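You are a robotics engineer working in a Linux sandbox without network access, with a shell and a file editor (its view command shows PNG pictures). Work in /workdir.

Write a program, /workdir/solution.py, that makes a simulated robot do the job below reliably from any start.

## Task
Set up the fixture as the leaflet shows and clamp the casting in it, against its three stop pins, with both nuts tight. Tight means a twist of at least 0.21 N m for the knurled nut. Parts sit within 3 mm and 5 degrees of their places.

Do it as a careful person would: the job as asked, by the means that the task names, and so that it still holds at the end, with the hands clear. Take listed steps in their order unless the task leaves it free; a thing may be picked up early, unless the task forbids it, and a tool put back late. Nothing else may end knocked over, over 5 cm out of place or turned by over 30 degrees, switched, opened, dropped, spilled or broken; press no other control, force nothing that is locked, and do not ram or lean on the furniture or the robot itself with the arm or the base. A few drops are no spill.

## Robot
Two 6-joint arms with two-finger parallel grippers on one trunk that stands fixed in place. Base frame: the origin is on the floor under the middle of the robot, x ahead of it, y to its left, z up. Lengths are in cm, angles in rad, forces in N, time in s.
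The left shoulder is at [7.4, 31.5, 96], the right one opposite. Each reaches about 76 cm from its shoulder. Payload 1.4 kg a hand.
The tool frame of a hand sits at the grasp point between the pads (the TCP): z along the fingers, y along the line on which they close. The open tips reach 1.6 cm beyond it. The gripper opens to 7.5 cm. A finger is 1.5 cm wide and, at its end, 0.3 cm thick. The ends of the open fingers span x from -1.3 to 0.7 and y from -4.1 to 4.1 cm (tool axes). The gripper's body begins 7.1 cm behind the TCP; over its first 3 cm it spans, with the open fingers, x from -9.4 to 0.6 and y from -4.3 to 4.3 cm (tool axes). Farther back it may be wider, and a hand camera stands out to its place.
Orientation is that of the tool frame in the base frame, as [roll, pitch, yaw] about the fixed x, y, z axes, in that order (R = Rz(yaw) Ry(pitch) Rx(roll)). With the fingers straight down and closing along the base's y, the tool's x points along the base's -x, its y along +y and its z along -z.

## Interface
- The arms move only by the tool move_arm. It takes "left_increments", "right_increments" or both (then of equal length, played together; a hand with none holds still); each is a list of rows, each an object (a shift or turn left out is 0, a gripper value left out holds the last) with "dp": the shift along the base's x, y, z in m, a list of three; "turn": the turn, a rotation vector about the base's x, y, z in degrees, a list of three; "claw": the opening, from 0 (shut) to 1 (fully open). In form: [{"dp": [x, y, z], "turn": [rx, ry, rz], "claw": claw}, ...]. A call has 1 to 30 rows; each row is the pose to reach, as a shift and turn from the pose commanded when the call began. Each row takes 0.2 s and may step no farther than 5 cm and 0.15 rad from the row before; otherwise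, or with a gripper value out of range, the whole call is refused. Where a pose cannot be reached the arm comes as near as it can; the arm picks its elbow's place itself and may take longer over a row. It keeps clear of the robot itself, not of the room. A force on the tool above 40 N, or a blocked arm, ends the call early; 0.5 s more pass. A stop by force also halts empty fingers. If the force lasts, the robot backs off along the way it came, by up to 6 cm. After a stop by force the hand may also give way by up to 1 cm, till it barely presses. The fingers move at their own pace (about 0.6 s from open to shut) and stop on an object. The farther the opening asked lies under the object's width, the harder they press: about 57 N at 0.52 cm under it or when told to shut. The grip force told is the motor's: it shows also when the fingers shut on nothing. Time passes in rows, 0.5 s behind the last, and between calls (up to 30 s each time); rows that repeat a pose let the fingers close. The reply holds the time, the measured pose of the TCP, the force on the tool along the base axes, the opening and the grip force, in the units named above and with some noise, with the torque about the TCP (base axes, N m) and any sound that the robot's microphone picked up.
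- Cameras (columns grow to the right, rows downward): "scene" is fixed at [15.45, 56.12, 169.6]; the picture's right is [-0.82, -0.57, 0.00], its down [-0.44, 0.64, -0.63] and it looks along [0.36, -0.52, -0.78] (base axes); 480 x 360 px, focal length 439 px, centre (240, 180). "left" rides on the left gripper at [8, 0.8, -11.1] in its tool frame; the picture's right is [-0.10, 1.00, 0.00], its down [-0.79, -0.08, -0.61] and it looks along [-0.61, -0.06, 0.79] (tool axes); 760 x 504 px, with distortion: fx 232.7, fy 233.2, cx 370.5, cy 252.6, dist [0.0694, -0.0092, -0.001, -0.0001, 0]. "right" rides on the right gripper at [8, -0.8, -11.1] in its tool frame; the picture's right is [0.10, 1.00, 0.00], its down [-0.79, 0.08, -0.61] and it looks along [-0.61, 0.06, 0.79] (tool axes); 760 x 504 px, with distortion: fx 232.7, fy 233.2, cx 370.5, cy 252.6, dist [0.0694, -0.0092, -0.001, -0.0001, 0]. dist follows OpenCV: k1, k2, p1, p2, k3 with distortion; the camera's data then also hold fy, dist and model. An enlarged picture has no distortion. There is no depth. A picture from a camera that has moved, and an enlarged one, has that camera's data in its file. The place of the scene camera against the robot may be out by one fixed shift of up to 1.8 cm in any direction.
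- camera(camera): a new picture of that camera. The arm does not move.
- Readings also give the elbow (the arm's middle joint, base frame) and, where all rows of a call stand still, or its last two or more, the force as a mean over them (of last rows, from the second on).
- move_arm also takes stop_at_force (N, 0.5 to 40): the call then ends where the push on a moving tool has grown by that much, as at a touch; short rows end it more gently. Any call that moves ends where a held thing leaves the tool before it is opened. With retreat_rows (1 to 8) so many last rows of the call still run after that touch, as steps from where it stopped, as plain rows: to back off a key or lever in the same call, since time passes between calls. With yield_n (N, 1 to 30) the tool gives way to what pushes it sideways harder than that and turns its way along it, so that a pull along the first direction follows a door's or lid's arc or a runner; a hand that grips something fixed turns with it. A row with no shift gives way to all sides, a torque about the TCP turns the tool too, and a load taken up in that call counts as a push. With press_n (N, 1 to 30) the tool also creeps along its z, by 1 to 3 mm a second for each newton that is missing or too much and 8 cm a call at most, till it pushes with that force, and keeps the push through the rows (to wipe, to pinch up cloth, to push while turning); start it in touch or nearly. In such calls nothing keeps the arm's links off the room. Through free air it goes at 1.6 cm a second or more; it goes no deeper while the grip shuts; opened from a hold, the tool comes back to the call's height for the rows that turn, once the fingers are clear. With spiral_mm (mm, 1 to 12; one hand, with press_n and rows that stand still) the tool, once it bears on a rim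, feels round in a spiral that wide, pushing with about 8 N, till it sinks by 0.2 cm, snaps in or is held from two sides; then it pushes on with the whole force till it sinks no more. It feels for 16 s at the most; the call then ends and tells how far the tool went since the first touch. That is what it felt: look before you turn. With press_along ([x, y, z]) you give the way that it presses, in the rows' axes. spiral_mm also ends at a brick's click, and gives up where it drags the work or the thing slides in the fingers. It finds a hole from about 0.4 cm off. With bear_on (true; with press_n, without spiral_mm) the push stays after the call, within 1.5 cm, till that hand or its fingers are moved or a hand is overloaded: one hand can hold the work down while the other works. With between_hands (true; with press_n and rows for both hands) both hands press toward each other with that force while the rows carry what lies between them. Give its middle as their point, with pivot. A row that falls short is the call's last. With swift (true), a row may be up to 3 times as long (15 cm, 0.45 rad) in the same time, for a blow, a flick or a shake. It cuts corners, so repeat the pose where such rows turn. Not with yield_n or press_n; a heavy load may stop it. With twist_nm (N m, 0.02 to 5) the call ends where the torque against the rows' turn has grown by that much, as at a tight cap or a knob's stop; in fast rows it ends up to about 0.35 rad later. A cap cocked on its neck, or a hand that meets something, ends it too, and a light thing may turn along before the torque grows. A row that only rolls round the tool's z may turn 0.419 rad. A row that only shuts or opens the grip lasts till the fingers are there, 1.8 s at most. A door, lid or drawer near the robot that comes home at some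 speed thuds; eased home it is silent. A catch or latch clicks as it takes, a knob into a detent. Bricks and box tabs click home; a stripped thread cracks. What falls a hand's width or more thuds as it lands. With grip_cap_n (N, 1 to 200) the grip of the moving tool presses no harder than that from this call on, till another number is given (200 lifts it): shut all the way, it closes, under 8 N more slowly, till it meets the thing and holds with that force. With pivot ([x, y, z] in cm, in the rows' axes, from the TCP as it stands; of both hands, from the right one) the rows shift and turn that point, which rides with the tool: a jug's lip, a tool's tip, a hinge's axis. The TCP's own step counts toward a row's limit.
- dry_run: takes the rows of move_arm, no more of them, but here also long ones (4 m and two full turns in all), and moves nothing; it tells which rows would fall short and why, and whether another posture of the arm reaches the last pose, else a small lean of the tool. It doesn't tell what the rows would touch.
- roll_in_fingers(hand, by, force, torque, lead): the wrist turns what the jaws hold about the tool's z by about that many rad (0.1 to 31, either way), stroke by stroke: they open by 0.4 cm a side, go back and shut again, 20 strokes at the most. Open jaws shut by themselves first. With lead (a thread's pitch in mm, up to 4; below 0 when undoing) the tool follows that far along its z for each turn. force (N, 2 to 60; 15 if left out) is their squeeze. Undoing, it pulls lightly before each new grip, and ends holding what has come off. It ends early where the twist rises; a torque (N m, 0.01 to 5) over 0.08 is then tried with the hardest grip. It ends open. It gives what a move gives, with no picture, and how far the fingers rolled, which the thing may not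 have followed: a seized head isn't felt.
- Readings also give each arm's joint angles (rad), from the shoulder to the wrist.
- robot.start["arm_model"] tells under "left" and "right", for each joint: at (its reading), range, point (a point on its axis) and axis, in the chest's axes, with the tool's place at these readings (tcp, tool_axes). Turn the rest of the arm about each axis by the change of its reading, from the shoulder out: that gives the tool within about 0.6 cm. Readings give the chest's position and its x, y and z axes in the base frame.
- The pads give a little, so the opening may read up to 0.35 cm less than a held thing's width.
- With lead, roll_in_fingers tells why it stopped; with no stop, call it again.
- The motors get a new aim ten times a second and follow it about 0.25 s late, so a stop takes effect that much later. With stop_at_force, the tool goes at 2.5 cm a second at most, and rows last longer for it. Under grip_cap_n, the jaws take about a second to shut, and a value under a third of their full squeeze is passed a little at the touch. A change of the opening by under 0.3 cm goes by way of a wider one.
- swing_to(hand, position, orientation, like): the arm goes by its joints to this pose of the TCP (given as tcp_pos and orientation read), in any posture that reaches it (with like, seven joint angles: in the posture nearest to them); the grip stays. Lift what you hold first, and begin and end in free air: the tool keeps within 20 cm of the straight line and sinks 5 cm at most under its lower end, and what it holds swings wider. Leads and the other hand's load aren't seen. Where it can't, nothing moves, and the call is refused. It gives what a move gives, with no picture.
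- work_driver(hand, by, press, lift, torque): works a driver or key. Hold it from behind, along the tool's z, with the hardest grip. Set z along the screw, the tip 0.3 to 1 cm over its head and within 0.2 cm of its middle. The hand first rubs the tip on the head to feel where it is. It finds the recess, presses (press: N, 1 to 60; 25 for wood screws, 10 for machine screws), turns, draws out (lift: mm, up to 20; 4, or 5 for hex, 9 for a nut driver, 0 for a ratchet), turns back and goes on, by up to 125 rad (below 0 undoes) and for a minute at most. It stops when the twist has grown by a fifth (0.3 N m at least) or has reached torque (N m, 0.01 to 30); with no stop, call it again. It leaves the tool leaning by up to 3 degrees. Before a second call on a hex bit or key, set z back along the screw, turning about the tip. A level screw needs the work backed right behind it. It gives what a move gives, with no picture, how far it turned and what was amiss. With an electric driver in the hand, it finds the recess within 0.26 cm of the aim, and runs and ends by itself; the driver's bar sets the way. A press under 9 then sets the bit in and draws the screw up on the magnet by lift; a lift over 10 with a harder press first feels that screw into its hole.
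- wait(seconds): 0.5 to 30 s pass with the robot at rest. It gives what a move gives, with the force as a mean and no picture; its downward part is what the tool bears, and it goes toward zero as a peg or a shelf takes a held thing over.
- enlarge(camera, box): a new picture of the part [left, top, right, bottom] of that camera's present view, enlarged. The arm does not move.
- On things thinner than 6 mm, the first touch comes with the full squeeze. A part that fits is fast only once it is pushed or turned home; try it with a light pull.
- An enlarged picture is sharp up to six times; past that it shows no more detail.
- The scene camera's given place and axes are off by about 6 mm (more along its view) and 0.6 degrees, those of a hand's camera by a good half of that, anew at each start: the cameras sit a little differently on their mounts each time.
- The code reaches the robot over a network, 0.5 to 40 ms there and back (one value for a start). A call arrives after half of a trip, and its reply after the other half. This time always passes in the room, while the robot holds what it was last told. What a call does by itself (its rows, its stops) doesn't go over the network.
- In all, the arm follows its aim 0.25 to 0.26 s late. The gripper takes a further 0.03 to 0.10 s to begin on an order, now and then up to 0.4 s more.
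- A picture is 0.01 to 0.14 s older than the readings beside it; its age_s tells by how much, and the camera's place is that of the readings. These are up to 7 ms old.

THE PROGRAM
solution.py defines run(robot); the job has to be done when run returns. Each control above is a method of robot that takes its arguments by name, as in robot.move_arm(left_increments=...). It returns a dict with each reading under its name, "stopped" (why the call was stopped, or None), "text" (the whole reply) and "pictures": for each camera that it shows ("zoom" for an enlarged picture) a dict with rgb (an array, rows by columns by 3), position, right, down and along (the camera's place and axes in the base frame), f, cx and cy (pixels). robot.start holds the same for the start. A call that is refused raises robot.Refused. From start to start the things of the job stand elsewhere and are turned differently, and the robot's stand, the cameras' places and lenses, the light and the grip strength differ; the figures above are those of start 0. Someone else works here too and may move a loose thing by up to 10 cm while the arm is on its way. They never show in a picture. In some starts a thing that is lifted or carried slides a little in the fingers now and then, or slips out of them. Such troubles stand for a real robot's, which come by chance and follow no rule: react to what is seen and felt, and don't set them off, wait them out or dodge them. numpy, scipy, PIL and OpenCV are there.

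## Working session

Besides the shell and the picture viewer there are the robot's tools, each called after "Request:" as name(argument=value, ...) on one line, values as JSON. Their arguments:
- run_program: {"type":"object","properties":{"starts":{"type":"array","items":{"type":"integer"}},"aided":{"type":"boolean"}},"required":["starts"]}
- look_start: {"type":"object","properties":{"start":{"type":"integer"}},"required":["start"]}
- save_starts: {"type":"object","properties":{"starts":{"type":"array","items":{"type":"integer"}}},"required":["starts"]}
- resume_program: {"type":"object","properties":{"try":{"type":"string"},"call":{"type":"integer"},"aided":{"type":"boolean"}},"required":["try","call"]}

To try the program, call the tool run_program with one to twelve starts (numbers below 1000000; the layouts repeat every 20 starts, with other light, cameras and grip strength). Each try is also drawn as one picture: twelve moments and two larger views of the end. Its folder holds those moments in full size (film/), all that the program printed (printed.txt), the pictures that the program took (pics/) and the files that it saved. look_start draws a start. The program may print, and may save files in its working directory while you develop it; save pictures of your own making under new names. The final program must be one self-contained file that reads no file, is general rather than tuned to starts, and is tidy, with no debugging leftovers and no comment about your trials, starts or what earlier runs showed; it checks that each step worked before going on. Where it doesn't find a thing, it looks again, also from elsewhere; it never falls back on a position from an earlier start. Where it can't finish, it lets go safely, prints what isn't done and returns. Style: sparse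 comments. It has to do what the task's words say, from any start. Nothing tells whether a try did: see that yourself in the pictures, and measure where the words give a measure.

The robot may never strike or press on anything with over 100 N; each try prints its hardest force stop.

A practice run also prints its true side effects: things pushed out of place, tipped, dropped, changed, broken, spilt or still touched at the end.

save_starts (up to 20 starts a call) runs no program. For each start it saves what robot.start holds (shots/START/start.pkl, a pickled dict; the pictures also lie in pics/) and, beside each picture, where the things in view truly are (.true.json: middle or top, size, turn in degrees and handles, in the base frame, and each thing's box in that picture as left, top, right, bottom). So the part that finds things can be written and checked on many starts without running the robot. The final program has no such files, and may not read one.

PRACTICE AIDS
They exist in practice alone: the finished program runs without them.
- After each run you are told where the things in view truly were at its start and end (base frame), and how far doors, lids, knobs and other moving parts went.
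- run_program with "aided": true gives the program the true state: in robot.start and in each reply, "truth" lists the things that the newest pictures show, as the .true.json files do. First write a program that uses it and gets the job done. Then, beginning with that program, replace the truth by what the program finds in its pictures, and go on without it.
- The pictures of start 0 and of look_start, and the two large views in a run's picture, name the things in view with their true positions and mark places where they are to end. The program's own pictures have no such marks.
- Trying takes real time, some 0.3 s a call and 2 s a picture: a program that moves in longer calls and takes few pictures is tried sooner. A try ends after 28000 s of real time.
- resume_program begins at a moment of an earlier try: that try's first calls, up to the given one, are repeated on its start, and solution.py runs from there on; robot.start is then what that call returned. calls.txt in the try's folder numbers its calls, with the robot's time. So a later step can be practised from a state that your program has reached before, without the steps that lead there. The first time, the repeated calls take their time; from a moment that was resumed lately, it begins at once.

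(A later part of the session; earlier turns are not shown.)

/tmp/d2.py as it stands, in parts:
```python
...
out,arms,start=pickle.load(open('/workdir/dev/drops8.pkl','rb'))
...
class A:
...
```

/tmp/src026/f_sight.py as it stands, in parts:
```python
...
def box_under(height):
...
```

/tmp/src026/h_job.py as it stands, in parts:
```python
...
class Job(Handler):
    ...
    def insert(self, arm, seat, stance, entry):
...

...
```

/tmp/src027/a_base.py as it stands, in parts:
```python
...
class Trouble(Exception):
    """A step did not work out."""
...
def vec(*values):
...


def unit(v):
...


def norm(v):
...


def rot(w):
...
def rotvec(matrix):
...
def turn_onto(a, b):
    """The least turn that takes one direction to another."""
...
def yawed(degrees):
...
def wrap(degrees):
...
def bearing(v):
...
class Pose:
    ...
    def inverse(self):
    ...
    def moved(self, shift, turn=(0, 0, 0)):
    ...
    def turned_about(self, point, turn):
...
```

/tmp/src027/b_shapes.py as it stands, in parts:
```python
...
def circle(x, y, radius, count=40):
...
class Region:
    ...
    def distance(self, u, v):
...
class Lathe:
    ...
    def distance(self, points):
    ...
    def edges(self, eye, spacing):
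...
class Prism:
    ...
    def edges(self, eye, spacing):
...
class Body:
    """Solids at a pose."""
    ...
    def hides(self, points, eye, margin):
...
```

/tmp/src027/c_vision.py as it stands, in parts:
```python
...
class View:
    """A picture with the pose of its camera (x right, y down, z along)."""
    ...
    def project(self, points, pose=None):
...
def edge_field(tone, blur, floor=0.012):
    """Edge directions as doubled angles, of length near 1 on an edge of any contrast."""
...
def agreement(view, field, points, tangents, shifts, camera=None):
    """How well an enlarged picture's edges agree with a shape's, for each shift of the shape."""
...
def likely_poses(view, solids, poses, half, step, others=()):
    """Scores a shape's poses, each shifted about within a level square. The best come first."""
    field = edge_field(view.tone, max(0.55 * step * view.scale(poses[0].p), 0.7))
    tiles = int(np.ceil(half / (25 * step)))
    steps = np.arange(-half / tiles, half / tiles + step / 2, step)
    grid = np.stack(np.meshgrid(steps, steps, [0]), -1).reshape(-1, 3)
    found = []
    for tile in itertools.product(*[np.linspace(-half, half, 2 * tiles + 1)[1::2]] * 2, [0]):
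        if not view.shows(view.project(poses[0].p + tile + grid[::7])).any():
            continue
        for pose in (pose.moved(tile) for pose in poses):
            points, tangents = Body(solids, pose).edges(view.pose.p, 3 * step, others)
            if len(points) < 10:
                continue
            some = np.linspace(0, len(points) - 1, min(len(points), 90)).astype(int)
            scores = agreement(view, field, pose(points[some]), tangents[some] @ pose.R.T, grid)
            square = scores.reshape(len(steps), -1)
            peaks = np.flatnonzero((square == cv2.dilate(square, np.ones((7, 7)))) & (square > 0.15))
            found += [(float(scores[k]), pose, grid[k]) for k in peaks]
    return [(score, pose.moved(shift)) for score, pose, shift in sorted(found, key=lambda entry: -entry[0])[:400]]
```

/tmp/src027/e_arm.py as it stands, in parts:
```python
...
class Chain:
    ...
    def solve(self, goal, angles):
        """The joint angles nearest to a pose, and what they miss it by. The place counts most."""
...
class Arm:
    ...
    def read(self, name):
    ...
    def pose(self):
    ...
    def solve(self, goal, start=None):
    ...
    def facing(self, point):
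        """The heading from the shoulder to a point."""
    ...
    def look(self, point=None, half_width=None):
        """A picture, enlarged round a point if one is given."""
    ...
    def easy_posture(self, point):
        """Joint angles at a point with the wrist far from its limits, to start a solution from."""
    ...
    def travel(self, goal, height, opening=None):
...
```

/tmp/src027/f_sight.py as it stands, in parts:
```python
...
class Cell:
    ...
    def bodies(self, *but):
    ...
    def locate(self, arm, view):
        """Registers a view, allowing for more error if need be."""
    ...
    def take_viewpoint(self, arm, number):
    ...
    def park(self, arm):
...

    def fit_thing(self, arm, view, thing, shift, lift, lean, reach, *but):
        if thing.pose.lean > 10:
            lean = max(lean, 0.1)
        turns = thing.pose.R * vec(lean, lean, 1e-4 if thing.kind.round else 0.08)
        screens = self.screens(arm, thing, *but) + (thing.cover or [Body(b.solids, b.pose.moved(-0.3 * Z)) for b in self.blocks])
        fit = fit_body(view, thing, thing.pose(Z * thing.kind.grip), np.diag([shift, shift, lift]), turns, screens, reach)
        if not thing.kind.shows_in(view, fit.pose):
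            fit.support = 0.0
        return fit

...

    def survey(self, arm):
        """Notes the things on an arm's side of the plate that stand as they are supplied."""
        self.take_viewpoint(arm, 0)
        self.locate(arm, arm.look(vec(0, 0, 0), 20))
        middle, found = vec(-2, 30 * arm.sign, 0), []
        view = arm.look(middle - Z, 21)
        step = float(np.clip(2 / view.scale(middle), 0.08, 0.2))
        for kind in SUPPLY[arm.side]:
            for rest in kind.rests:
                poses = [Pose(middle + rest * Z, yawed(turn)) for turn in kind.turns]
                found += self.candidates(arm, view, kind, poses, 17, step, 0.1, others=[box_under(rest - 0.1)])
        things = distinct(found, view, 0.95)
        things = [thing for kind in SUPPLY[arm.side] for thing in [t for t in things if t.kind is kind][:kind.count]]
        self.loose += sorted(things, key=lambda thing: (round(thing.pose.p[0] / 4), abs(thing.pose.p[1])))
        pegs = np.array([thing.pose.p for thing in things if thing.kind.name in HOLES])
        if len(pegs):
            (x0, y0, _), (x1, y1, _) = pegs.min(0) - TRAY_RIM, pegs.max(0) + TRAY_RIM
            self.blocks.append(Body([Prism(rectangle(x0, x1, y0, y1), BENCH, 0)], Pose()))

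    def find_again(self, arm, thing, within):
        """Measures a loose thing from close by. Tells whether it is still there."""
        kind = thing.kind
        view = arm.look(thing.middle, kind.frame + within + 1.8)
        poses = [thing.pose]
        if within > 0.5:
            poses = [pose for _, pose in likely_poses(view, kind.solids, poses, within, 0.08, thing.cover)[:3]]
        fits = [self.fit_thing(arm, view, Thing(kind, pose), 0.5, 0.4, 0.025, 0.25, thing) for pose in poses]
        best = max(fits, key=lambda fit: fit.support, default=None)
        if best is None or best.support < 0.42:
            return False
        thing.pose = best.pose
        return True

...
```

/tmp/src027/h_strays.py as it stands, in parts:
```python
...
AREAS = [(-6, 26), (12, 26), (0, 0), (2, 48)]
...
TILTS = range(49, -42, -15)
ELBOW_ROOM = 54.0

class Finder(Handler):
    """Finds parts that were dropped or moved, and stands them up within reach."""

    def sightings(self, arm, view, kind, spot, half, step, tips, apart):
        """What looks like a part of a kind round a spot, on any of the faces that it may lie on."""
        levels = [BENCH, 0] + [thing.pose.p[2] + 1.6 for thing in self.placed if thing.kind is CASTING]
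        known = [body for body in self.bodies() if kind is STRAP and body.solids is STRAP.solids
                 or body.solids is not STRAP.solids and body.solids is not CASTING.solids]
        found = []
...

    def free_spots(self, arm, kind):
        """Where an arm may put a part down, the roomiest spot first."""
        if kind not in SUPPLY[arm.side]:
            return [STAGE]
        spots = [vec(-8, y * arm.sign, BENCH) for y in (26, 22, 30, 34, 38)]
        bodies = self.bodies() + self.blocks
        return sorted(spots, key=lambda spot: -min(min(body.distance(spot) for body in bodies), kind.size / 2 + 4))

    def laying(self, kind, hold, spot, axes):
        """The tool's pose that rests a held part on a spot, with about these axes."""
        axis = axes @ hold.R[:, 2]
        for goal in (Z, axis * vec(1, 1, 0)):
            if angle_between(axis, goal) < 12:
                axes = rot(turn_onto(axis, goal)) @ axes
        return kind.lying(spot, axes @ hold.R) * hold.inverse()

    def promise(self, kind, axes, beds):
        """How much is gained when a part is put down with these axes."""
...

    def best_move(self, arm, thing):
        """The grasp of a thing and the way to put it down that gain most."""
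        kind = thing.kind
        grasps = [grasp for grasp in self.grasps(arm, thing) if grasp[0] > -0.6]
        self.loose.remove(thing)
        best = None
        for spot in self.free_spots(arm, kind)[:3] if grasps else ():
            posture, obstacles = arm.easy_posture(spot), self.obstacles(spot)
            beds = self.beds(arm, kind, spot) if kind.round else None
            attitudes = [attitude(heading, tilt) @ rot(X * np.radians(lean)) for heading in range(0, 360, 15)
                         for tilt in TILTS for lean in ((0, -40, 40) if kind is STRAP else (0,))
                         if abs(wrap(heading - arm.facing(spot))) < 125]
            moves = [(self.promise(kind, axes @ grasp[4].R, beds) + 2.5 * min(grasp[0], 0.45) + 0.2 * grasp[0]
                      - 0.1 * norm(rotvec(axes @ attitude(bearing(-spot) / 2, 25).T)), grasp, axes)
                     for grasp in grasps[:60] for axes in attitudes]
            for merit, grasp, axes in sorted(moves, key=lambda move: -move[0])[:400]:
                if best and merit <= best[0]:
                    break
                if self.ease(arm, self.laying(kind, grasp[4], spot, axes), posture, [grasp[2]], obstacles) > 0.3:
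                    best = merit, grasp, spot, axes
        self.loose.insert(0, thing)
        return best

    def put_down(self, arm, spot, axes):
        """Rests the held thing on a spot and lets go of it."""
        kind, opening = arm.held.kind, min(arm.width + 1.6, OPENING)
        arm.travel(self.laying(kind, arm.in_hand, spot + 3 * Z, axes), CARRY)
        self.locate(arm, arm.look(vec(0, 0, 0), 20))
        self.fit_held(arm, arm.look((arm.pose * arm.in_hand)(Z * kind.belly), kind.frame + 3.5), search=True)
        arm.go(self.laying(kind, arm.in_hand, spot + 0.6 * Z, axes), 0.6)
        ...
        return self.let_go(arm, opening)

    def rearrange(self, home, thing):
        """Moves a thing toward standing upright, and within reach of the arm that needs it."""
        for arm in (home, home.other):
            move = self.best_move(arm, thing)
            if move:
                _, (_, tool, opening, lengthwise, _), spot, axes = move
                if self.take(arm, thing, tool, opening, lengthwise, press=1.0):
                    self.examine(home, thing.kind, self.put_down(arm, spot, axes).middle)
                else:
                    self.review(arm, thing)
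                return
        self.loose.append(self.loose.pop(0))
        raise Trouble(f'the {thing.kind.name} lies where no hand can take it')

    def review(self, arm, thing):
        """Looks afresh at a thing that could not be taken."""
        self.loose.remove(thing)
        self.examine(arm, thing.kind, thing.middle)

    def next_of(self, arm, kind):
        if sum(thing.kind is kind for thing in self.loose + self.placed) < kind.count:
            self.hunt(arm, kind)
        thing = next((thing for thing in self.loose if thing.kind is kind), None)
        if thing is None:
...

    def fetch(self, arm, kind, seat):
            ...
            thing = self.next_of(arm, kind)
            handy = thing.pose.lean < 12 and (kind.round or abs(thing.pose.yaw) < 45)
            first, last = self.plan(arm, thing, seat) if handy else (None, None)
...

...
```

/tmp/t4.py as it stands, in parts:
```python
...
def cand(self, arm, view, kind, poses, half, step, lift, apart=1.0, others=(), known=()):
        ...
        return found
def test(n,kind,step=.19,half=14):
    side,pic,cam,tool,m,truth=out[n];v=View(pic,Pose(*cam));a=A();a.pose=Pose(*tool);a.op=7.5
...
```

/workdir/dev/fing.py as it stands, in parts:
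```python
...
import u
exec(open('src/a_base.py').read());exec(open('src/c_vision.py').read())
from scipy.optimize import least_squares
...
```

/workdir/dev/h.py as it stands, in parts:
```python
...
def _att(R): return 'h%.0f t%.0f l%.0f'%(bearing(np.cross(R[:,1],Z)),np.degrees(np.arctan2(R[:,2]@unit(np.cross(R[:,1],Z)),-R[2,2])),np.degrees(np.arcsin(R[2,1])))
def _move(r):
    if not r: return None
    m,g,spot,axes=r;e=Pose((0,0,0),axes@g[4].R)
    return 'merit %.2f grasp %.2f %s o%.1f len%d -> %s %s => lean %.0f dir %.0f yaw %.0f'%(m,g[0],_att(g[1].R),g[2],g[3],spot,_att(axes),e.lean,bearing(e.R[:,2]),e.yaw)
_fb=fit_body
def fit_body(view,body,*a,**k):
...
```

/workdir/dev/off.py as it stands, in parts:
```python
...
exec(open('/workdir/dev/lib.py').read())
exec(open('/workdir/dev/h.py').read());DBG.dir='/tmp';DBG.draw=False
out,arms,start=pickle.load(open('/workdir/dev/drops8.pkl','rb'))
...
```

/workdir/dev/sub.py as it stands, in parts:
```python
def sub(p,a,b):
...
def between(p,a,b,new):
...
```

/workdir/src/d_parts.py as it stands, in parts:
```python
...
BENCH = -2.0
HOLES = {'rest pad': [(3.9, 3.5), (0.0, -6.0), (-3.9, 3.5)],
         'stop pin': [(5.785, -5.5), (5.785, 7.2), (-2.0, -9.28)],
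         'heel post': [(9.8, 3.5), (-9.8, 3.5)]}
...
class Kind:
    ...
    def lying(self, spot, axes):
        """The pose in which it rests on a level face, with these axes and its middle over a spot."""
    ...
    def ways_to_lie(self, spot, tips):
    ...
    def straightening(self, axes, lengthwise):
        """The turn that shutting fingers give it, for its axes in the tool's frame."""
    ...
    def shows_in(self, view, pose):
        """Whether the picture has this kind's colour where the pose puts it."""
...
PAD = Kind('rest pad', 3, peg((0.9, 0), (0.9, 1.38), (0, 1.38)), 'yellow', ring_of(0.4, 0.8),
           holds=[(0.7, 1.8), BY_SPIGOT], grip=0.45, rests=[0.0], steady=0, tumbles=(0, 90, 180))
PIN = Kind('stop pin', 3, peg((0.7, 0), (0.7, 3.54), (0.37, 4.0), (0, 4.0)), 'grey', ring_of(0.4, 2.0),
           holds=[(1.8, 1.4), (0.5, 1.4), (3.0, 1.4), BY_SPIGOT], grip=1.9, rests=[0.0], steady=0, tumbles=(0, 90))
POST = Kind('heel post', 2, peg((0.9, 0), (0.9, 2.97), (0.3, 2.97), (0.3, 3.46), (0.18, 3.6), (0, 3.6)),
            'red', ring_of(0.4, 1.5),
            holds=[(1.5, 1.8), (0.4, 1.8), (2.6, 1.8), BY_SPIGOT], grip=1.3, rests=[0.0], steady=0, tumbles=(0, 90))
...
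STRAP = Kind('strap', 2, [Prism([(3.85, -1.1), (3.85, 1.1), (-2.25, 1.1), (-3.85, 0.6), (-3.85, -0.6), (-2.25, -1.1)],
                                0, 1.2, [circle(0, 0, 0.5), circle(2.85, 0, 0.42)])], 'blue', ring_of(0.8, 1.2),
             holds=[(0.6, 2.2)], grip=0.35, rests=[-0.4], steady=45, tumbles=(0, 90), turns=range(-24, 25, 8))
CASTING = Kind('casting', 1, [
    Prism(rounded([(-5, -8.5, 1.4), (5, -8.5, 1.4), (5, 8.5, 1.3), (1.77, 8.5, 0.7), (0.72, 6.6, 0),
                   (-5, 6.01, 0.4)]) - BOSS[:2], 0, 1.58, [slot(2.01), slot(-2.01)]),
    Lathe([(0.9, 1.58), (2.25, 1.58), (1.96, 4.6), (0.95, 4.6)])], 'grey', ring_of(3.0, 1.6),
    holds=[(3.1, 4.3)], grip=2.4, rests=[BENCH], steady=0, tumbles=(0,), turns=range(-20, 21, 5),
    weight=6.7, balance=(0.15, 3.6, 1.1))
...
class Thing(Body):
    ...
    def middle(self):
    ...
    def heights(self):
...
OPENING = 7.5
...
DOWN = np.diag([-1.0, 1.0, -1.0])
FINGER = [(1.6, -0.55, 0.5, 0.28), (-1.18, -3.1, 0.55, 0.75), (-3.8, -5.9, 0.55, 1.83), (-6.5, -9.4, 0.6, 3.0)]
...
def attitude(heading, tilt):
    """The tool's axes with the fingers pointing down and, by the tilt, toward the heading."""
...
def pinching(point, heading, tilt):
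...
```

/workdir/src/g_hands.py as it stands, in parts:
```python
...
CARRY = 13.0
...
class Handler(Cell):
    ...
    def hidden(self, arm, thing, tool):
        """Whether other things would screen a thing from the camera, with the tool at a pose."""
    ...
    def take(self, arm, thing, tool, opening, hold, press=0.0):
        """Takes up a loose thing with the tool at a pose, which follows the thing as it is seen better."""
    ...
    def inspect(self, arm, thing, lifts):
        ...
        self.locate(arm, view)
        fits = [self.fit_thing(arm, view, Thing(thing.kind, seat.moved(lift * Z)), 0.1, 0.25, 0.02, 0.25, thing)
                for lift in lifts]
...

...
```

View /tmp/m.png

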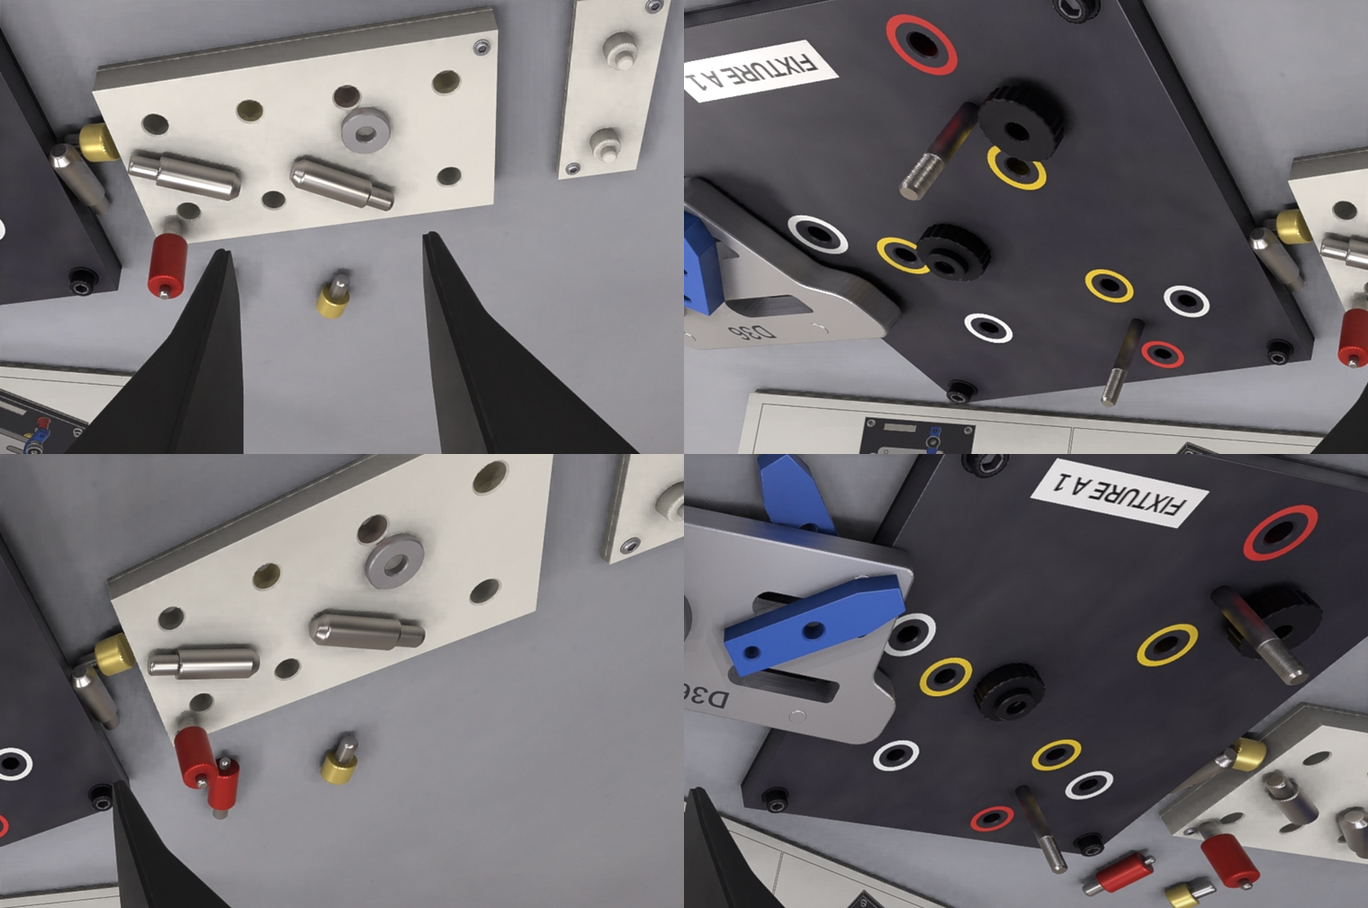

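```bash
cd /workdir; cat > /tmp/t6.py <<'E'
src=open('/tmp/t4.py').read();exec(src[:src.index('def test(')])
ims=[]
for n,spot in ((277,(3.9,18.9)),(277,(5.9,26.4)),(282,(3.9,18.9)),(282,(5.9,26.4)),(276,(5.9,26.4)),(282,(4.5,13.2))):
    side,pic,cam,tool,m,truth=out[n];v=View(pic,Pose(*cam));a=A();a.pose=Pose(*tool);a.op=7.5
    f=cand(c,a,v,PIN,PIN.ways_to_lie(vec(*spot,0 if spot[1]>15 else -2),(0,72,90,108)),2,.14,.6,.3)
    f.sort(key=lambda e:-e[0]-e[3]);print(n,[(np.round(e[:5],2).tolist(),e[5].middle.round(1).tolist(),round(e[5].pose.lean)) for e in f[:3]])
    th=f[0][5];p=v.project(th.middle).astype(int);big=cv2.resize(v.rgb,None,fx=3,fy=3,interpolation=cv2.INTER_CUBIC)
    for q in v.project(th.pose(th.edges(v.pose.p,.12)[0])): cv2.circle(big,tuple(np.round((q+.5)*3*8).astype(int).tolist()),8,(255,0,255),-1,cv2.LINE_AA,3)
    x,y=np.clip(p*3-[230,170],0,None);ims.append(big[y:y+340,x:x+460])
cv2.imwrite('/tmp/m.png',np.vstack([np.hstack(ims[:3]),np.hstack(ims[3:])])[...,::-1])
E
python3 /tmp/t6.py
```

```text
277 [([0.63, 0.39, 0.52, 0.61, -0.36], [3.8, 19.0, 0.3], 90), ([0.52, 0.44, 0.56, 0.6, -0.26], [3.4, 19.4, 1.0], 73), ([0.51, 0.32, 0.49, 0.54, 0.14], [2.9, 19.2, 1.4], 106)]
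277 [([0.59, 0.37, 0.46, 0.52, -0.29], [5.3, 26.6, 1.0], 107), ([0.46, 0.45, 0.51, 0.55, -0.24], [5.8, 26.5, 0.5], 88), ([0.47, 0.37, 0.51, 0.55, 0.14], [5.6, 26.5, 0.9], 90)]
282 [([0.84, 0.39, 0.49, 0.61, -0.12], [4.0, 19.0, 0.6], 89), ([0.65, 0.37, 0.45, 0.52, -0.32], [3.9, 19.3, 0.9], 73), ([0.54, 0.39, 0.46, 0.51, 0.06], [3.8, 18.8, 0.8], 89)]
282 [([0.92, 0.47, 0.57, 0.74, -0.23], [6.0, 26.5, 0.5], 91), ([0.69, 0.38, 0.47, 0.56, -0.44], [5.8, 26.3, 0.7], 102), ([0.66, 0.33, 0.45, 0.54, -0.43], [5.4, 25.9, 0.9], 107)]
276 [([0.62, 0.51, 0.62, 0.66, -0.21], [5.7, 26.5, 0.5], 89), ([0.62, 0.39, 0.51, 0.54, -0.09], [5.1, 25.9, 1.2], 70), ([0.59, 0.39, 0.53, 0.55, 0.05], [5.2, 26.9, 1.4], 109)]
282 [([0.6, 0.39, 0.5, 0.54, -0.14], [4.5, 13.4, -0.9], 73), ([0.65, 0.32, 0.36, 0.42, -0.07], [3.7, 13.2, -0.7], 107), ([0.56, 0.3, 0.36, 0.4, -0.11], [4.3, 13.3, -1.4], 90)]
```

View /tmp/m.png

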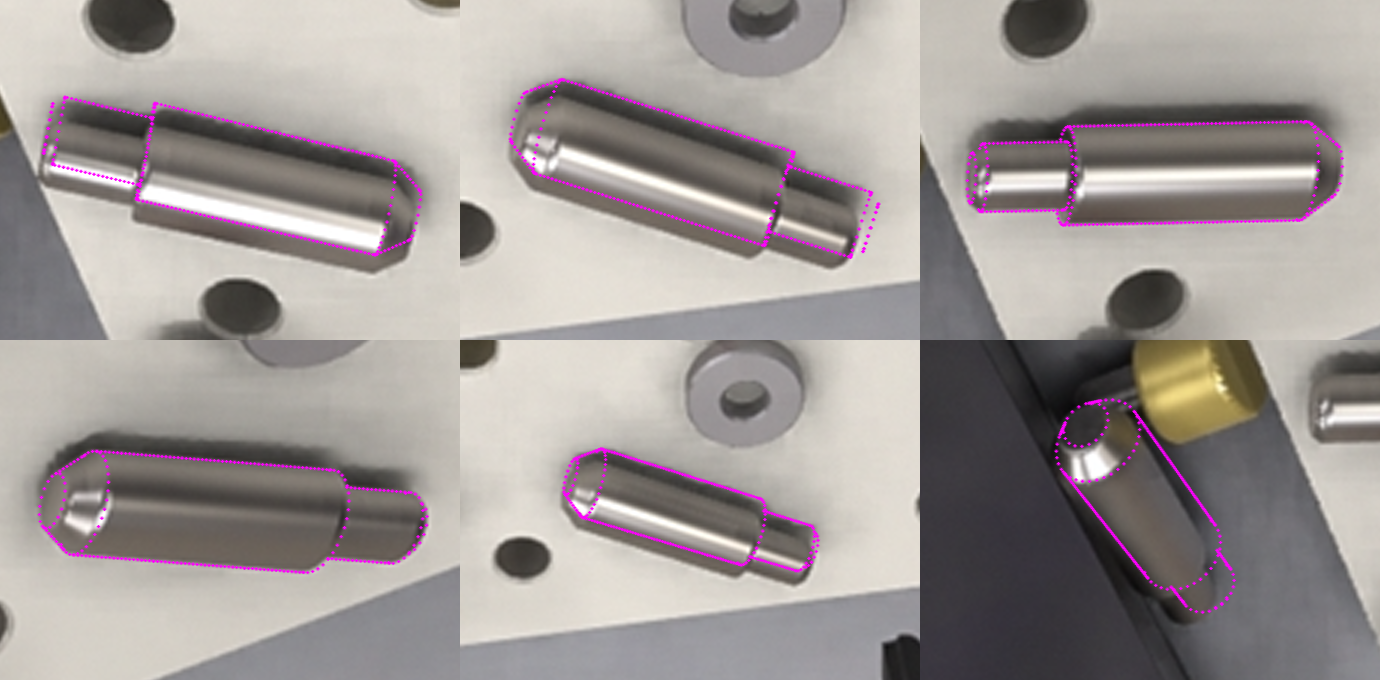

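```bash
cd /workdir; python3 - <<'E'
exec(open('dev/sub.py').read())
between('src/f_sight.py',"    def fit_thing(","    def survey(",'''    def fit_thing(self, arm, view, thing, shift, lift, lean, *but):
        """Fits a resting thing. The shadow and gleam of a lying one can pass for its sides, so it is also tried beside them."""
        if thing.pose.lean > 10:
            lean = max(lean, 0.1)
        screens = self.screens(arm, thing, *but) + (thing.cover or [Body(b.solids, b.pose.moved(-0.3 * Z)) for b in self.blocks])

        def fitted(pose, reach):
            turns = pose.R * vec(lean, lean, 1e-4 if thing.kind.round else 0.08)
            return fit_body(view, Body(thing.solids, pose), pose(Z * thing.kind.grip), np.diag([shift, shift, lift]),
                            turns, screens, reach)

        fits = [fitted(thing.pose, 0.25)]
        if thing.pose.lean > 50 and 0.42 < fits[0].support < 0.78:
            side = unit(np.cross(thing.pose.R[:, 2], view.pose.p - thing.middle))
            fits += [fitted(fits[0].pose.moved(offset * side), 0.15) for offset in (-0.3, 0.3)]
        best = max(fits, key=lambda fit: fit.support)
        if not thing.kind.shows_in(view, best.pose):
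            best.support = 0.0
        return best

    def candidates(self, arm, view, kind, poses, half, step, lift, apart=1.0, others=(), known=()):
        """Fits a kind at its likeliest poses in a view, but not on known bodies. Gives merits and things."""
        field, found, tried = edge_field(view.tone, 1.0), [], []
        for pose in likely_poses(view, kind.solids, poses, half, step * max(1, kind.size / 4) ** 0.5, others):
            thing = Thing(kind, pose)
            middle = thing.middle
            beyond = middle[None] + 3 * unit(middle - view.pose.p)
            if (any(norm(middle - point) < apart and axis @ pose.R[:, 2] > 0.96 for point, axis in tried)
                    or not kind.shows_in(view, pose) or any(body.hides(beyond, view.pose.p, 0)[0] for body in known)):
                continue
            tried.append((middle, pose.R[:, 2]))
            fit = self.fit_thing(arm, view, thing, max(lift, 0.3), lift, 0.01 + 0.1 * (lift - 0.1))
            thing.pose = fit.pose
            points, tangents = thing.edges(view.pose.p, 0.15, others)
            if fit.support and len(points):
                likeness = agreement(view, field, fit.pose(points), tangents @ fit.pose.R.T, np.zeros((1, 3)))[0]
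                found.append((fit.support + likeness - 0.25 * np.sin(2 * np.radians(fit.pose.lean)) ** 2, thing))
            if len(tried) > 7:
                break
        return found

''')
sub('src/f_sight.py',"poses = [pose for _, pose in likely_poses(view, kind.solids, poses, within, 0.08, thing.cover)[:3]]","poses = likely_poses(view, kind.solids, poses, within, 0.08, thing.cover)[:3]")
sub('src/f_sight.py',"0.5, 0.4, 0.025, 0.25, thing)","0.5, 0.4, 0.025, thing)")
sub('src/g_hands.py',"0.1, 0.25, 0.02, 0.25, thing)","0.1, 0.25, 0.02, thing)")
sub('src/c_vision.py',"return [(score, pose.moved(shift)) for score, pose, shift in","return [pose.moved(shift) for _, pose, shift in")
sub('src/c_vision.py','''"""Scores a shape's poses, each shifted about within a level square. The best come first."""''','''"""Tries a shape's poses, each shifted about within a level square. The best come first."""''')

between('src/h_strays.py',"class Finder(","    def free_spots(",'''class Grasp:
    """A way to take a thing: the tool's pose and opening, the hold, and how the thing will sit in the hand."""

    def __init__(self, merit, tool, opening, hold, in_hand):
        self.merit, self.tool, self.opening, self.hold, self.in_hand = merit, tool, opening, hold, in_hand


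class Finder(Handler):
    """Finds parts that were dropped or moved, and stands them up within reach."""

    def __init__(self, robot):
        super().__init__(robot)
        self.misses = []

    def missed(self, point, tool=None):
        """How often taking something near a point has failed, with the tool's axes near these if they are given."""
        return sum(norm(spot - point) < 2.5 and (tool is None or norm(rotvec(axes @ tool.T)) < 0.4) for spot, axes in self.misses)

    def strain(self, thing):
        """How unlikely a pose is, for sinking into what lies under it or floating above it."""
        skin = thing.kind.skin
        if thing.pose.lean < 10 and abs(thing.pose.p[2]) < 0.5:
            skin = skin[skin[:, 2] >= 0]
        gap = min(body.distance(thing.pose(skin)).min() for body in self.blocks + self.placed + [box_under(BENCH)])
        return max(0.6 * (-gap - 0.35), 0.12 * (gap - 0.4), 0)

    def sightings(self, arm, view, kind, spot, half, step, tips, apart):
        """What looks like a part of a kind round a spot, on any of the faces that it may lie on."""
        levels = [BENCH, 0] + [thing.pose.p[2] + 1.6 for thing in self.placed if thing.kind is CASTING]
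        known = [body for body in self.bodies() if body.solids is kind.solids
                 or body.solids is not STRAP.solids and body.solids is not CASTING.solids]
        found = []
        for level in levels:
            found += self.candidates(arm, view, kind, kind.ways_to_lie(vec(*spot[:2], level), tips),
                                     half, step, 0.6, apart, known=known)
        return [(merit - self.strain(thing) - 0.05 * self.missed(thing.middle), thing) for merit, thing in found]

    def examine(self, arm, kind, spot):
        """Looks at a spot from close by and notes the part that lies there, if there is one."""
        self.park(arm.other)
        tips = kind.tumbles + ((72, 108) if kind.name in HOLES else ())
        point = np.clip(spot + 8 * Z, (-20, -44, 9), (10, 44, 20))
        found = []
        for turn, least in ((0, 1.35), (30, 1.2), (-30, 1.05)):
            tools = [pinching(point, arm.facing(point) + turn, tilt) for tilt in (10, 20, 30, 40)]
            arm.travel(next((tool for tool in tools if arm.solve(tool, arm.easy_posture(point))[1] < 0.1), tools[-1]),
                       CARRY, OPENING)
            self.locate(arm, arm.look(vec(0, 0, 0), 20))
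            found += self.sightings(arm, arm.look(spot, kind.frame + 6), kind, spot, 3.4, 0.14, tips, 0.3)
            merit, thing = max(found, key=lambda entry: entry[0], default=(0, None))
            if merit > least:
                self.loose.insert(0, thing)
                return True
            if merit < 0.85:
                break
        return False

    def hunt(self, home, kind):
        """Searches the bench for a missing part, from one viewpoint after another."""
        tried = []
        for arm, number in [(home, 0), (home, 1), (home.other, 0), (home, 2), (home, 3), (home.other, 1)]:
            self.park(arm.other)
            self.take_viewpoint(arm, number)
            self.locate(arm, arm.look(vec(0, 0, 0), 20))
            found = []
            for x, y in AREAS:
                spot = vec(x, y * arm.sign, -1)
                found += self.sightings(arm, arm.look(spot, 19), kind, spot, 14, 0.19, kind.tumbles, 1.0)
            for _ in range(3):
                fresh = [entry for entry in found if all(norm(entry[1].middle - spot) > 3 for spot in tried)]
                merit, thing = max(fresh, key=lambda entry: entry[0], default=(0, None))
                if merit < 0.8:
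                    break
                tried.append(thing.middle)
                if self.examine(arm, kind, thing.middle):
                    return

    def room(self, arm, tool, openings, obstacles):
        """How far the hand stays from other things at a pose, with any of these openings."""
        room = 0.6
        for hand in (arm.hand(tool, opening) for opening in openings):
            corners = tool(np.vstack([solid.points for solid in hand.solids]))
            ground = min(block.distance(corners).min() for block in self.blocks + [box_under(BENCH)])
            room = min(room, hand.distance(obstacles).min(), ground + 0.4, ELBOW_ROOM - np.abs(corners[:, 1]).max())
        return room

    def ease(self, arm, tool, posture, opening, obstacles):
        """How well the hand can take a pose: the room that it has, less what it misses the pose by."""
        miss = arm.solve(tool, posture)[1]
        return (self.room(arm, tool, [opening], obstacles) if miss < 0.3 else 0) - 5 * miss

    def holding(self, thing, hold, heading, tilt):
        """The tool's pose that has the fingertips well down beside a thing."""
        centre = thing.pose(hold.point)
        tool = pinching(centre, heading, tilt)
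        lowest = tool([(x, 0, FINGER[0][0]) for x in FINGER[0][1:3]])[:, 2].min()
        return tool.moved((max(thing.heights.min() + 0.2, centre[2] - 0.7) - lowest) * Z)

    def grasps(self, arm, thing):
        """The ways to take a thing as it lies, the best first."""
        kind, middle, options = thing.kind, thing.middle, []
        posture, obstacles = arm.easy_posture(middle), self.obstacles(vec(*middle[:2], BENCH), thing)
        lie = bearing(thing.pose.R[:, 2 if kind.round else 0])
        for heading, tilt in itertools.product(lie + np.arange(0, 360, 15), TILTS):
            axes = attitude(heading, tilt)
            turns = {hold: kind.straightening(axes.T @ thing.pose.R, hold.lengthwise) for hold in kind.holds}
            holds = [hold for hold in kind.holds if norm(turns[hold]) < 0.55]
            if not holds or abs(wrap(heading - arm.facing(middle))) > 135:
                continue
            miss = arm.solve(self.holding(thing, holds[0], heading, tilt), posture)[1]
            for hold in holds if miss < 0.3 else ():
                tool = self.holding(thing, hold, heading, tilt)
                openings = [min(hold.width + spare, OPENING) for spare in (2, 1)]
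                room, opening = max((self.room(arm, tool, (hold.width, opening), obstacles) - 0.1 * number, opening)
                                    for number, opening in enumerate(openings))
                merit = (room - 5 * miss - norm(turns[hold]) - 0.1 * (hold is not kind.holds[0])
                         - 0.1 * self.hidden(arm, thing, tool) - 0.15 * self.missed(middle, axes))
                in_hand = tool.inverse() * thing.pose
                options.append(Grasp(merit, tool, opening, hold, in_hand.turned_about(in_hand(hold.point), turns[hold])))
                if room > 0.55:
                    break
        return sorted(options, key=lambda grasp: -grasp.merit)

    def beds(self, arm, kind, spot):
        """For each direction in which a part may lie on a spot, how easily it is stood up from there."""
        posture, obstacles, beds = arm.easy_posture(spot), self.obstacles(spot), {}
        for heading in range(0, 360, 15):
            thing = Thing(kind, kind.lying(spot, yawed(heading) @ rot(Y * np.pi / 2)))
            tool = self.holding(thing, kind.holds[0], heading, TILTS[-1])
            beds[heading] = self.ease(arm, tool, posture, kind.width + 2, obstacles)
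        return beds

''')
sub('src/h_strays.py','''    def laying(self, kind, hold, spot, axes):''','''    def laying(self, kind, in_hand, spot, axes):''')
sub('src/h_strays.py',"axis = axes @ hold.R[:, 2]","axis = axes @ in_hand.R[:, 2]")
sub('src/h_strays.py',"return kind.lying(spot, axes @ hold.R) * hold.inverse()","return kind.lying(spot, axes @ in_hand.R) * in_hand.inverse()")
between('src/h_strays.py',"    def best_move(","    def put_down(",'''    def best_move(self, arm, thing):
        """The grasp of a thing and the spot and tool's axes for putting it down that gain most."""
        kind, best = thing.kind, None
        grasps = [grasp for grasp in self.grasps(arm, thing) if grasp.merit > -0.6][:80]
        self.loose.remove(thing)
        for spot in self.free_spots(arm, kind)[:3] if grasps else ():
            posture, obstacles = arm.easy_posture(spot), self.obstacles(spot)
            beds = self.beds(arm, kind, spot) if kind.round else None
            moves = []
            for heading, tilt, lean in itertools.product(range(0, 360, 15), TILTS, (0, -40, 40) if kind is STRAP else (0,)):
                axes, swing = attitude(heading, tilt) @ rot(X * np.radians(lean)), abs(wrap(heading - arm.facing(spot)))
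                cost = (swing + abs(tilt - 25) + abs(lean)) / 600
                moves += [(self.promise(kind, axes @ grasp.in_hand.R, beds) + 2.7 * min(grasp.merit, 0.45) + 0.2 * grasp.merit - cost,
                           grasp, axes) for grasp in grasps if swing < 125]
            for merit, grasp, axes in sorted(moves, key=lambda move: -move[0])[:400]:
                if best and merit <= best[0]:
                    break
                if self.ease(arm, self.laying(kind, grasp.in_hand, spot, axes), posture, grasp.opening, obstacles) > 0.3:
                    best = merit, grasp, spot, axes
        self.loose.insert(0, thing)
        return best and best[1:]

''')
sub('src/h_strays.py',"arm.look((arm.pose * arm.in_hand)(Z * kind.belly), kind.frame + 3.5)","arm.look((arm.pose * arm.in_hand)(kind.holds[0].point), kind.frame + 3.5)")
between('src/h_strays.py',"    def rearrange(","    def next_of(",'''    def rearrange(self, home, thing):
        """Moves a thing toward standing upright, and within reach of the arm that needs it."""
        for arm in (home, home.other):
            move = self.best_move(arm, thing)
            if move:
                grasp, spot, axes = move
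                if self.take(arm, thing, grasp.tool, grasp.opening, grasp.hold, press=1.0):
                    self.examine(home, thing.kind, self.put_down(arm, spot, axes).middle)
                else:
                    self.review(arm, thing)
                return
        self.loose.remove(thing)
        self.misses.append((thing.middle, DOWN))
        raise Trouble(f'the {thing.kind.name} lies where no hand can take it')

    def review(self, arm, thing):
        """Looks afresh at a thing that could not be taken."""
        self.loose.remove(thing)
        self.misses.append((thing.middle, arm.pose.R))
        self.examine(arm, thing.kind, thing.middle)

''')
sub('src/h_strays.py',"handy = thing.pose.lean < 12 and (kind.round or abs(thing.pose.yaw) < 45)","handy = thing.pose.lean < 12 and (kind.round or abs(thing.pose.yaw) < 45) and self.missed(thing.middle) % 3 < 2")
between('dev/h.py',"def _move(r):","_fb=fit_body",'''def _move(r):
    if not r: return None
    g,spot,axes=r;e=Pose((0,0,0),axes@g.in_hand.R)
    return 'grasp %.2f %s o%.1f at%.1f len%d -> %s %s => lean %.0f dir %.0f yaw %.0f'%(g.merit,_att(g.tool.R),g.opening,g.hold.point[2],g.hold.lengthwise,spot,_att(axes),e.lean,bearing(e.R[:,2]),e.yaw)
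''')
E
cat >> /tmp/t2.py <<'E'
if sys.argv[1]=='b':
  c=job(1);c.loose=[Thing(k,Pose((x,y,0))) for k,x,y in ((PAD,6.75,27.3),(PIN,6.7,31.7),(PIN,6.8,18.3),(PIN,1.3,18.3),(POST,1.3,27.2),(POST,6.75,22.7))]
  th=Thing(PAD,Pose((4.9,23.7,.9),yawed(126)@rot(X*np.pi/2)));c.loose.insert(0,th);t0=time.time();print(_move(c.best_move(c.left,th)),time.time()-t0)
  for g in c.grasps(c.left,th)[:8]: print(g.merit,_att(g.tool.R),g.hold.point[2],g.opening)
E
python3 /tmp/t2.py a > /tmp/a.txt 2>&1 & python3 /tmp/t2.py b > /tmp/b.txt 2>&1; wait; cat /tmp/a.txt /tmp/b.txt
```

```text
[-51.23  -3.13 -75.70] 4.070741470425994
rest pad (4, 24, 0) 40 90 left 5.2s grasp 0.52 h-50 t49 l0 o3.8 at0.7 len0 -> [-8.00 38.00 -2.00] h15 t19 l0 => lean 90 dir 105 yaw -165
rest pad (-3, 8, 0) 150 90 left 5.8s grasp 0.60 h-30 t49 l0 o3.8 at0.7 len0 -> [-8.00 34.00 -2.00] h90 t-41 l0 => lean 0 dir -180 yaw -90
rest pad (-3, 8, 0) 0 180 left 6.4s grasp 0.50 h75 t-41 l0 o3.0 at-0.8 len0 -> [-8.00 38.00 -2.00] h15 t49 l0 => lean 90 dir 15 yaw 105
rest pad (-8, 26, -2.0) 0 180 left 8.0s grasp 0.50 h75 t-41 l0 o3.0 at-0.8 len0 -> [-8.00 38.00 -2.00] h15 t49 l0 => lean 90 dir 15 yaw 105
heel post (3, 8, 0) 10 90 left 5.8s grasp 0.50 h10 t19 l0 o3.0 at-0.8 len0 -> [-8.00 38.00 -2.00] h15 t19 l0 => lean 90 dir 15 yaw 18
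heel post (5, 26, 0) 100 90 left 4.5s grasp 0.43 h100 t-41 l0 o3.0 at-0.8 len0 -> [-8.00 38.00 -2.00] h15 t49 l0 => lean 0 dir -75 yaw 15
stop pin (5, 14.2, -2.0) 0 90 left 5.2s grasp -0.03 h0 t19 l0 o2.0 at-0.8 len0 -> [-8.00 38.00 -2.00] h15 t19 l0 => lean 90 dir 15 yaw 18
stop pin (5, 14.9, -2.0) 90 17 left 7.5s grasp 0.55 h-90 t34 l0 o3.4 at1.8 len0 -> [-8.00 38.00 -2.00] h15 t19 l0 => lean 2 dir -165 yaw -165
stop pin (16.2, 31.7, -2.0) 90 90 left 3.4s grasp 0.02 h-15 t49 l0 o7.4 at1.3 len1 -> [-8.00 38.00 -2.00] h15 t19 l0 => lean 90 dir 105 yaw -165
stop pin (20, 25, -2.0) 0 90 left 4.8s grasp -0.32 h0 t49 l0 o3.4 at1.8 len0 -> [-8.00 38.00 -2.00] h15 t49 l0 => lean 90 dir 15 yaw 97
[-51.23  -3.13 -75.70] 4.070741470425994
knurled nut (-6, 9, 0) 0 180 left 5.9s grasp 0.43 h90 t-41 l0 o5.0 at1.2 len0 -> [-8.00 38.00 -2.00] h15 t49 l0 => lean 90 dir 15 yaw 105
knurled nut (-8, 34, -2.0) 0 180 left 5.7s grasp 0.60 h135 t-41 l0 o5.0 at1.2 len0 -> [-8.00 38.00 -2.00] h15 t49 l0 => lean 90 dir 15 yaw 105
knurled nut (-8, 34, -2.0) 30 90 left 4.7s grasp 0.08 h60 t-26 l0 o5.0 at1.2 len0 -> [-8.00 38.00 -2.00] h15 t49 l0 => lean 15 dir 15 yaw 15
washer (5, 41, -1.2) 30 35 left 2.6s grasp -0.21 h30 t34 l0 o4.3 at0.3 len0 -> [-8.00 38.00 -2.00] h15 t49 l0 => lean 20 dir 15 yaw 15
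washer (-14.9, 36.3, -2.0) 30 0 left 5.2s grasp 0.60 h75 t19 l0 o4.3 at0.3 len0 -> [-8.00 38.00 -2.00] h15 t19 l0 => lean 0 dir 7 yaw -30
strap (-4, -18, -2.0) 70 0 right 3.6s grasp 0.60 h70 t19 l0 o4.2 at0.6 len0 -> [ -8.00 -30.00  -2.00] h0 t19 l0 => lean 0 dir -90 yaw -0
strap (-4, -18, -2.0) 150 0 right 3.2s grasp 0.34 h135 t-11 l0 o4.2 at0.6 len0 -> [ -8.00 -30.00  -2.00] h0 t-11 l0 => lean 0 dir -70 yaw -0
strap (-4, -18, -2.0) 250 0 right 3.8s grasp 0.60 h-110 t-26 l0 o4.2 at0.6 len0 -> [ -8.00 -30.00  -2.00] h0 t-11 l0 => lean 15 dir -180 yaw -0
side grasp 0.50 h70 t4 l0 o3.2 at0.6 len1 -> [ -8.00 -30.00  -2.00] h-15 t30 l-37 => lean 53 dir -105 yaw -3 3.788625955581665
side grasp 0.24 h135 t-41 l0 o3.2 at0.6 len1 -> [ -8.00 -30.00  -2.00] h-33 t7 l-40 => lean 50 dir -123 yaw 0 3.9009153842926025
side grasp 0.50 h-110 t-41 l0 o3.2 at0.6 len1 -> [ -8.00 -30.00  -2.00] h-33 t7 l-40 => lean 50 dir -123 yaw 0 4.301614284515381
grasp 0.20 h-54 t49 l0 o3.0 at-0.8 len0 -> [-8.00 30.00 -2.00] h0 t19 l0 => lean 90 dir 90 yaw -180 6.0748209953308105
0.1950675640377116 h-54 t49 l0 -0.85 2.9699999999999998
0.11649169527981362 h-54 t34 l0 0.7 2.8
0.0657605803103381 h-54 t34 l0 -0.010000000000000009 4.779999999999999
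0.03470661421326135 h36 t49 l0 -0.85 2.9699999999999998
0.015350463982944549 h-54 t49 l0 0.7 2.8
0.007660366809357513 h-54 t49 l0 -0.010000000000000009 3.78
-0.013746985516066235 h-39 t34 l0 -0.010000000000000009 3.78
-0.015719152429480493 h21 t34 l0 -0.85 2.9699999999999998
```

```bash
cd /workdir; python3 - <<'E'
exec(open('dev/sub.py').read())
between('src/d_parts.py',"        axis = axes[:, 2]\n","    def shows_in",'''        if self.round and not lengthwise:
            return turn_onto(axes[:, 2], axes[:, 2] * vec(1, 0, 1) + 1e-6 * X)
        line = axes[:, 2 if lengthwise else 1]
        return turn_onto(line * np.copysign(1, line[1]), Y)

''')
between('src/h_strays.py',"                tool = self.holding(thing, hold, heading, tilt)\n","                if room > 0.55",'''                tool = self.holding(thing, hold, heading, tilt)
                in_hand = tool.inverse() * thing.pose
                in_hand = in_hand.turned_about(in_hand(hold.point), turns[hold])
                slim = hold.width < kind.width and not hold.lengthwise
                if slim and arm.hand(Pose(), hold.width + 0.3).distance(in_hand(kind.skin[kind.skin[:, 2] >= 0])).min() < 0.15:
                    continue
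                openings = [min(hold.width + spare, OPENING) for spare in (2, 1)]
                room, opening = max((self.room(arm, tool, (hold.width, opening), obstacles) - 0.1 * number, opening)
                                    for number, opening in enumerate(openings))
                merit = (room - 5 * miss - norm(turns[hold]) - 0.1 * (hold is not kind.holds[0]) - 0.15 * slim
                         - 0.1 * self.hidden(arm, thing, tool) - 0.15 * self.missed(middle, axes))
                options.append(Grasp(merit, tool, opening, hold, in_hand))
''')
E
cat >> /tmp/t2.py <<'E'
  for y in (22,30,38): print(y,{k:round(v,1) for k,v in job(9).beds(c.left,PIN,vec(-8,y,BENCH)).items() if v>0})
E
python3 /tmp/t2.py a > /tmp/a.txt 2>&1 & python3 /tmp/t2.py b > /tmp/b.txt 2>&1; wait; cat /tmp/a.txt /tmp/b.txt
```

```text
[-51.23  -3.13 -75.70] 4.070741470425994
rest pad (4, 24, 0) 40 90 left 4.2s grasp 0.50 h-50 t34 l0 o4.8 at-0.0 len1 -> [-8.00 38.00 -2.00] h15 t19 l0 => lean 90 dir 105 yaw -165
rest pad (-3, 8, 0) 150 90 left 4.7s grasp 0.60 h-30 t49 l0 o3.8 at0.7 len0 -> [-8.00 34.00 -2.00] h90 t-41 l0 => lean 0 dir -90 yaw -90
rest pad (-3, 8, 0) 0 180 left 5.3s grasp 0.44 h75 t-41 l0 o3.8 at0.7 len0 -> [-8.00 38.00 -2.00] h15 t49 l0 => lean 90 dir 15 yaw 105
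rest pad (-8, 26, -2.0) 0 180 left 7.5s grasp 0.60 h60 t49 l0 o3.8 at0.7 len0 -> [-8.00 34.00 -2.00] h90 t-41 l0 => lean 90 dir -90 yaw 180
heel post (3, 8, 0) 10 90 left 4.1s grasp 0.50 h10 t34 l0 o3.8 at0.4 len0 -> [-8.00 38.00 -2.00] h15 t34 l0 => lean 90 dir 15 yaw -165
heel post (5, 26, 0) 100 90 left 4.0s grasp 0.60 h-80 t49 l0 o3.8 at1.5 len0 -> [-8.00 34.00 -2.00] h-60 t-41 l0 => lean 0 dir 120 yaw 120
stop pin (5, 14.2, -2.0) 0 90 left 4.4s grasp 0.14 h-90 t34 l0 o7.4 at1.3 len1 -> [-8.00 38.00 -2.00] h15 t19 l0 => lean 90 dir 105 yaw -165
stop pin (5, 14.9, -2.0) 90 17 left 7.6s grasp 0.55 h-90 t34 l0 o3.4 at1.8 len0 -> [-8.00 38.00 -2.00] h15 t19 l0 => lean 2 dir -165 yaw -165
stop pin (16.2, 31.7, -2.0) 90 90 left 3.5s grasp 0.02 h-15 t49 l0 o7.4 at1.3 len1 -> [-8.00 38.00 -2.00] h15 t19 l0 => lean 90 dir 105 yaw -165
stop pin (20, 25, -2.0) 0 90 left 3.8s grasp -0.32 h0 t49 l0 o3.4 at1.8 len0 -> [-8.00 38.00 -2.00] h15 t49 l0 => lean 90 dir 15 yaw -165
[-51.23  -3.13 -75.70] 4.070741470425994
knurled nut (-6, 9, 0) 0 180 left 5.9s grasp 0.43 h90 t-41 l0 o5.0 at1.2 len0 -> [-8.00 38.00 -2.00] h15 t49 l0 => lean 90 dir 15 yaw 105
knurled nut (-8, 34, -2.0) 0 180 left 4.7s grasp 0.60 h135 t-41 l0 o5.0 at1.2 len0 -> [-8.00 38.00 -2.00] h15 t49 l0 => lean 90 dir 15 yaw 105
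knurled nut (-8, 34, -2.0) 30 90 left 4.4s grasp 0.08 h60 t-26 l0 o5.0 at1.2 len0 -> [-8.00 38.00 -2.00] h15 t49 l0 => lean 15 dir 15 yaw 15
washer (5, 41, -1.2) 30 35 left 3.3s grasp -0.21 h30 t34 l0 o4.3 at0.3 len0 -> [-8.00 38.00 -2.00] h15 t49 l0 => lean 20 dir 15 yaw 15
washer (-14.9, 36.3, -2.0) 30 0 left 5.8s grasp 0.60 h75 t19 l0 o4.3 at0.3 len0 -> [-8.00 38.00 -2.00] h15 t19 l0 => lean 0 dir -165 yaw -30
strap (-4, -18, -2.0) 70 0 right 3.8s grasp 0.60 h70 t19 l0 o4.2 at0.6 len0 -> [ -8.00 -30.00  -2.00] h0 t19 l0 => lean 0 dir -90 yaw -0
strap (-4, -18, -2.0) 150 0 right 3.1s grasp 0.34 h135 t-11 l0 o4.2 at0.6 len0 -> [ -8.00 -30.00  -2.00] h0 t-11 l0 => lean 0 dir -70 yaw -0
strap (-4, -18, -2.0) 250 0 right 4.3s grasp 0.60 h-110 t-26 l0 o4.2 at0.6 len0 -> [ -8.00 -30.00  -2.00] h0 t-11 l0 => lean 15 dir -180 yaw -0
side grasp 0.50 h70 t4 l0 o3.2 at0.6 len1 -> [ -8.00 -30.00  -2.00] h-15 t30 l-37 => lean 53 dir -105 yaw -3 4.704083681106567
side grasp 0.24 h135 t-41 l0 o3.2 at0.6 len1 -> [ -8.00 -30.00  -2.00] h-33 t7 l-40 => lean 50 dir -123 yaw 0 4.986884832382202
side grasp 0.50 h-110 t-41 l0 o3.2 at0.6 len1 -> [ -8.00 -30.00  -2.00] h-33 t7 l-40 => lean 50 dir -123 yaw 0 3.531538724899292
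grasp 0.07 h-54 t34 l0 o4.8 at-0.0 len1 -> [-8.00 30.00 -2.00] h0 t19 l0 => lean 90 dir 90 yaw 180 3.1216607093811035
0.06582817329579649 h-54 t34 l0 -0.010000000000000009 4.779999999999999
0.00743024747751754 h-54 t49 l0 -0.010000000000000009 3.78
-0.013746985516066235 h-39 t34 l0 -0.010000000000000009 3.78
-0.022463937883757945 h-39 t49 l0 -0.010000000000000009 3.78
-0.1152955234473303 h36 t49 l0 -0.85 2.9699999999999998
-0.12375340726747622 h-24 t34 l0 -0.010000000000000009 3.78
-0.17363218812443282 h6 t49 l0 -0.85 2.9699999999999998
-0.20844668271189792 h111 t4 l0 -0.010000000000000009 4.779999999999999
22 {}
30 {75: 0.6, 90: 0.6, 105: 0.6, 120: 0.6, 135: np.float64(0.5), 270: np.float64(0.1)}
38 {}
```

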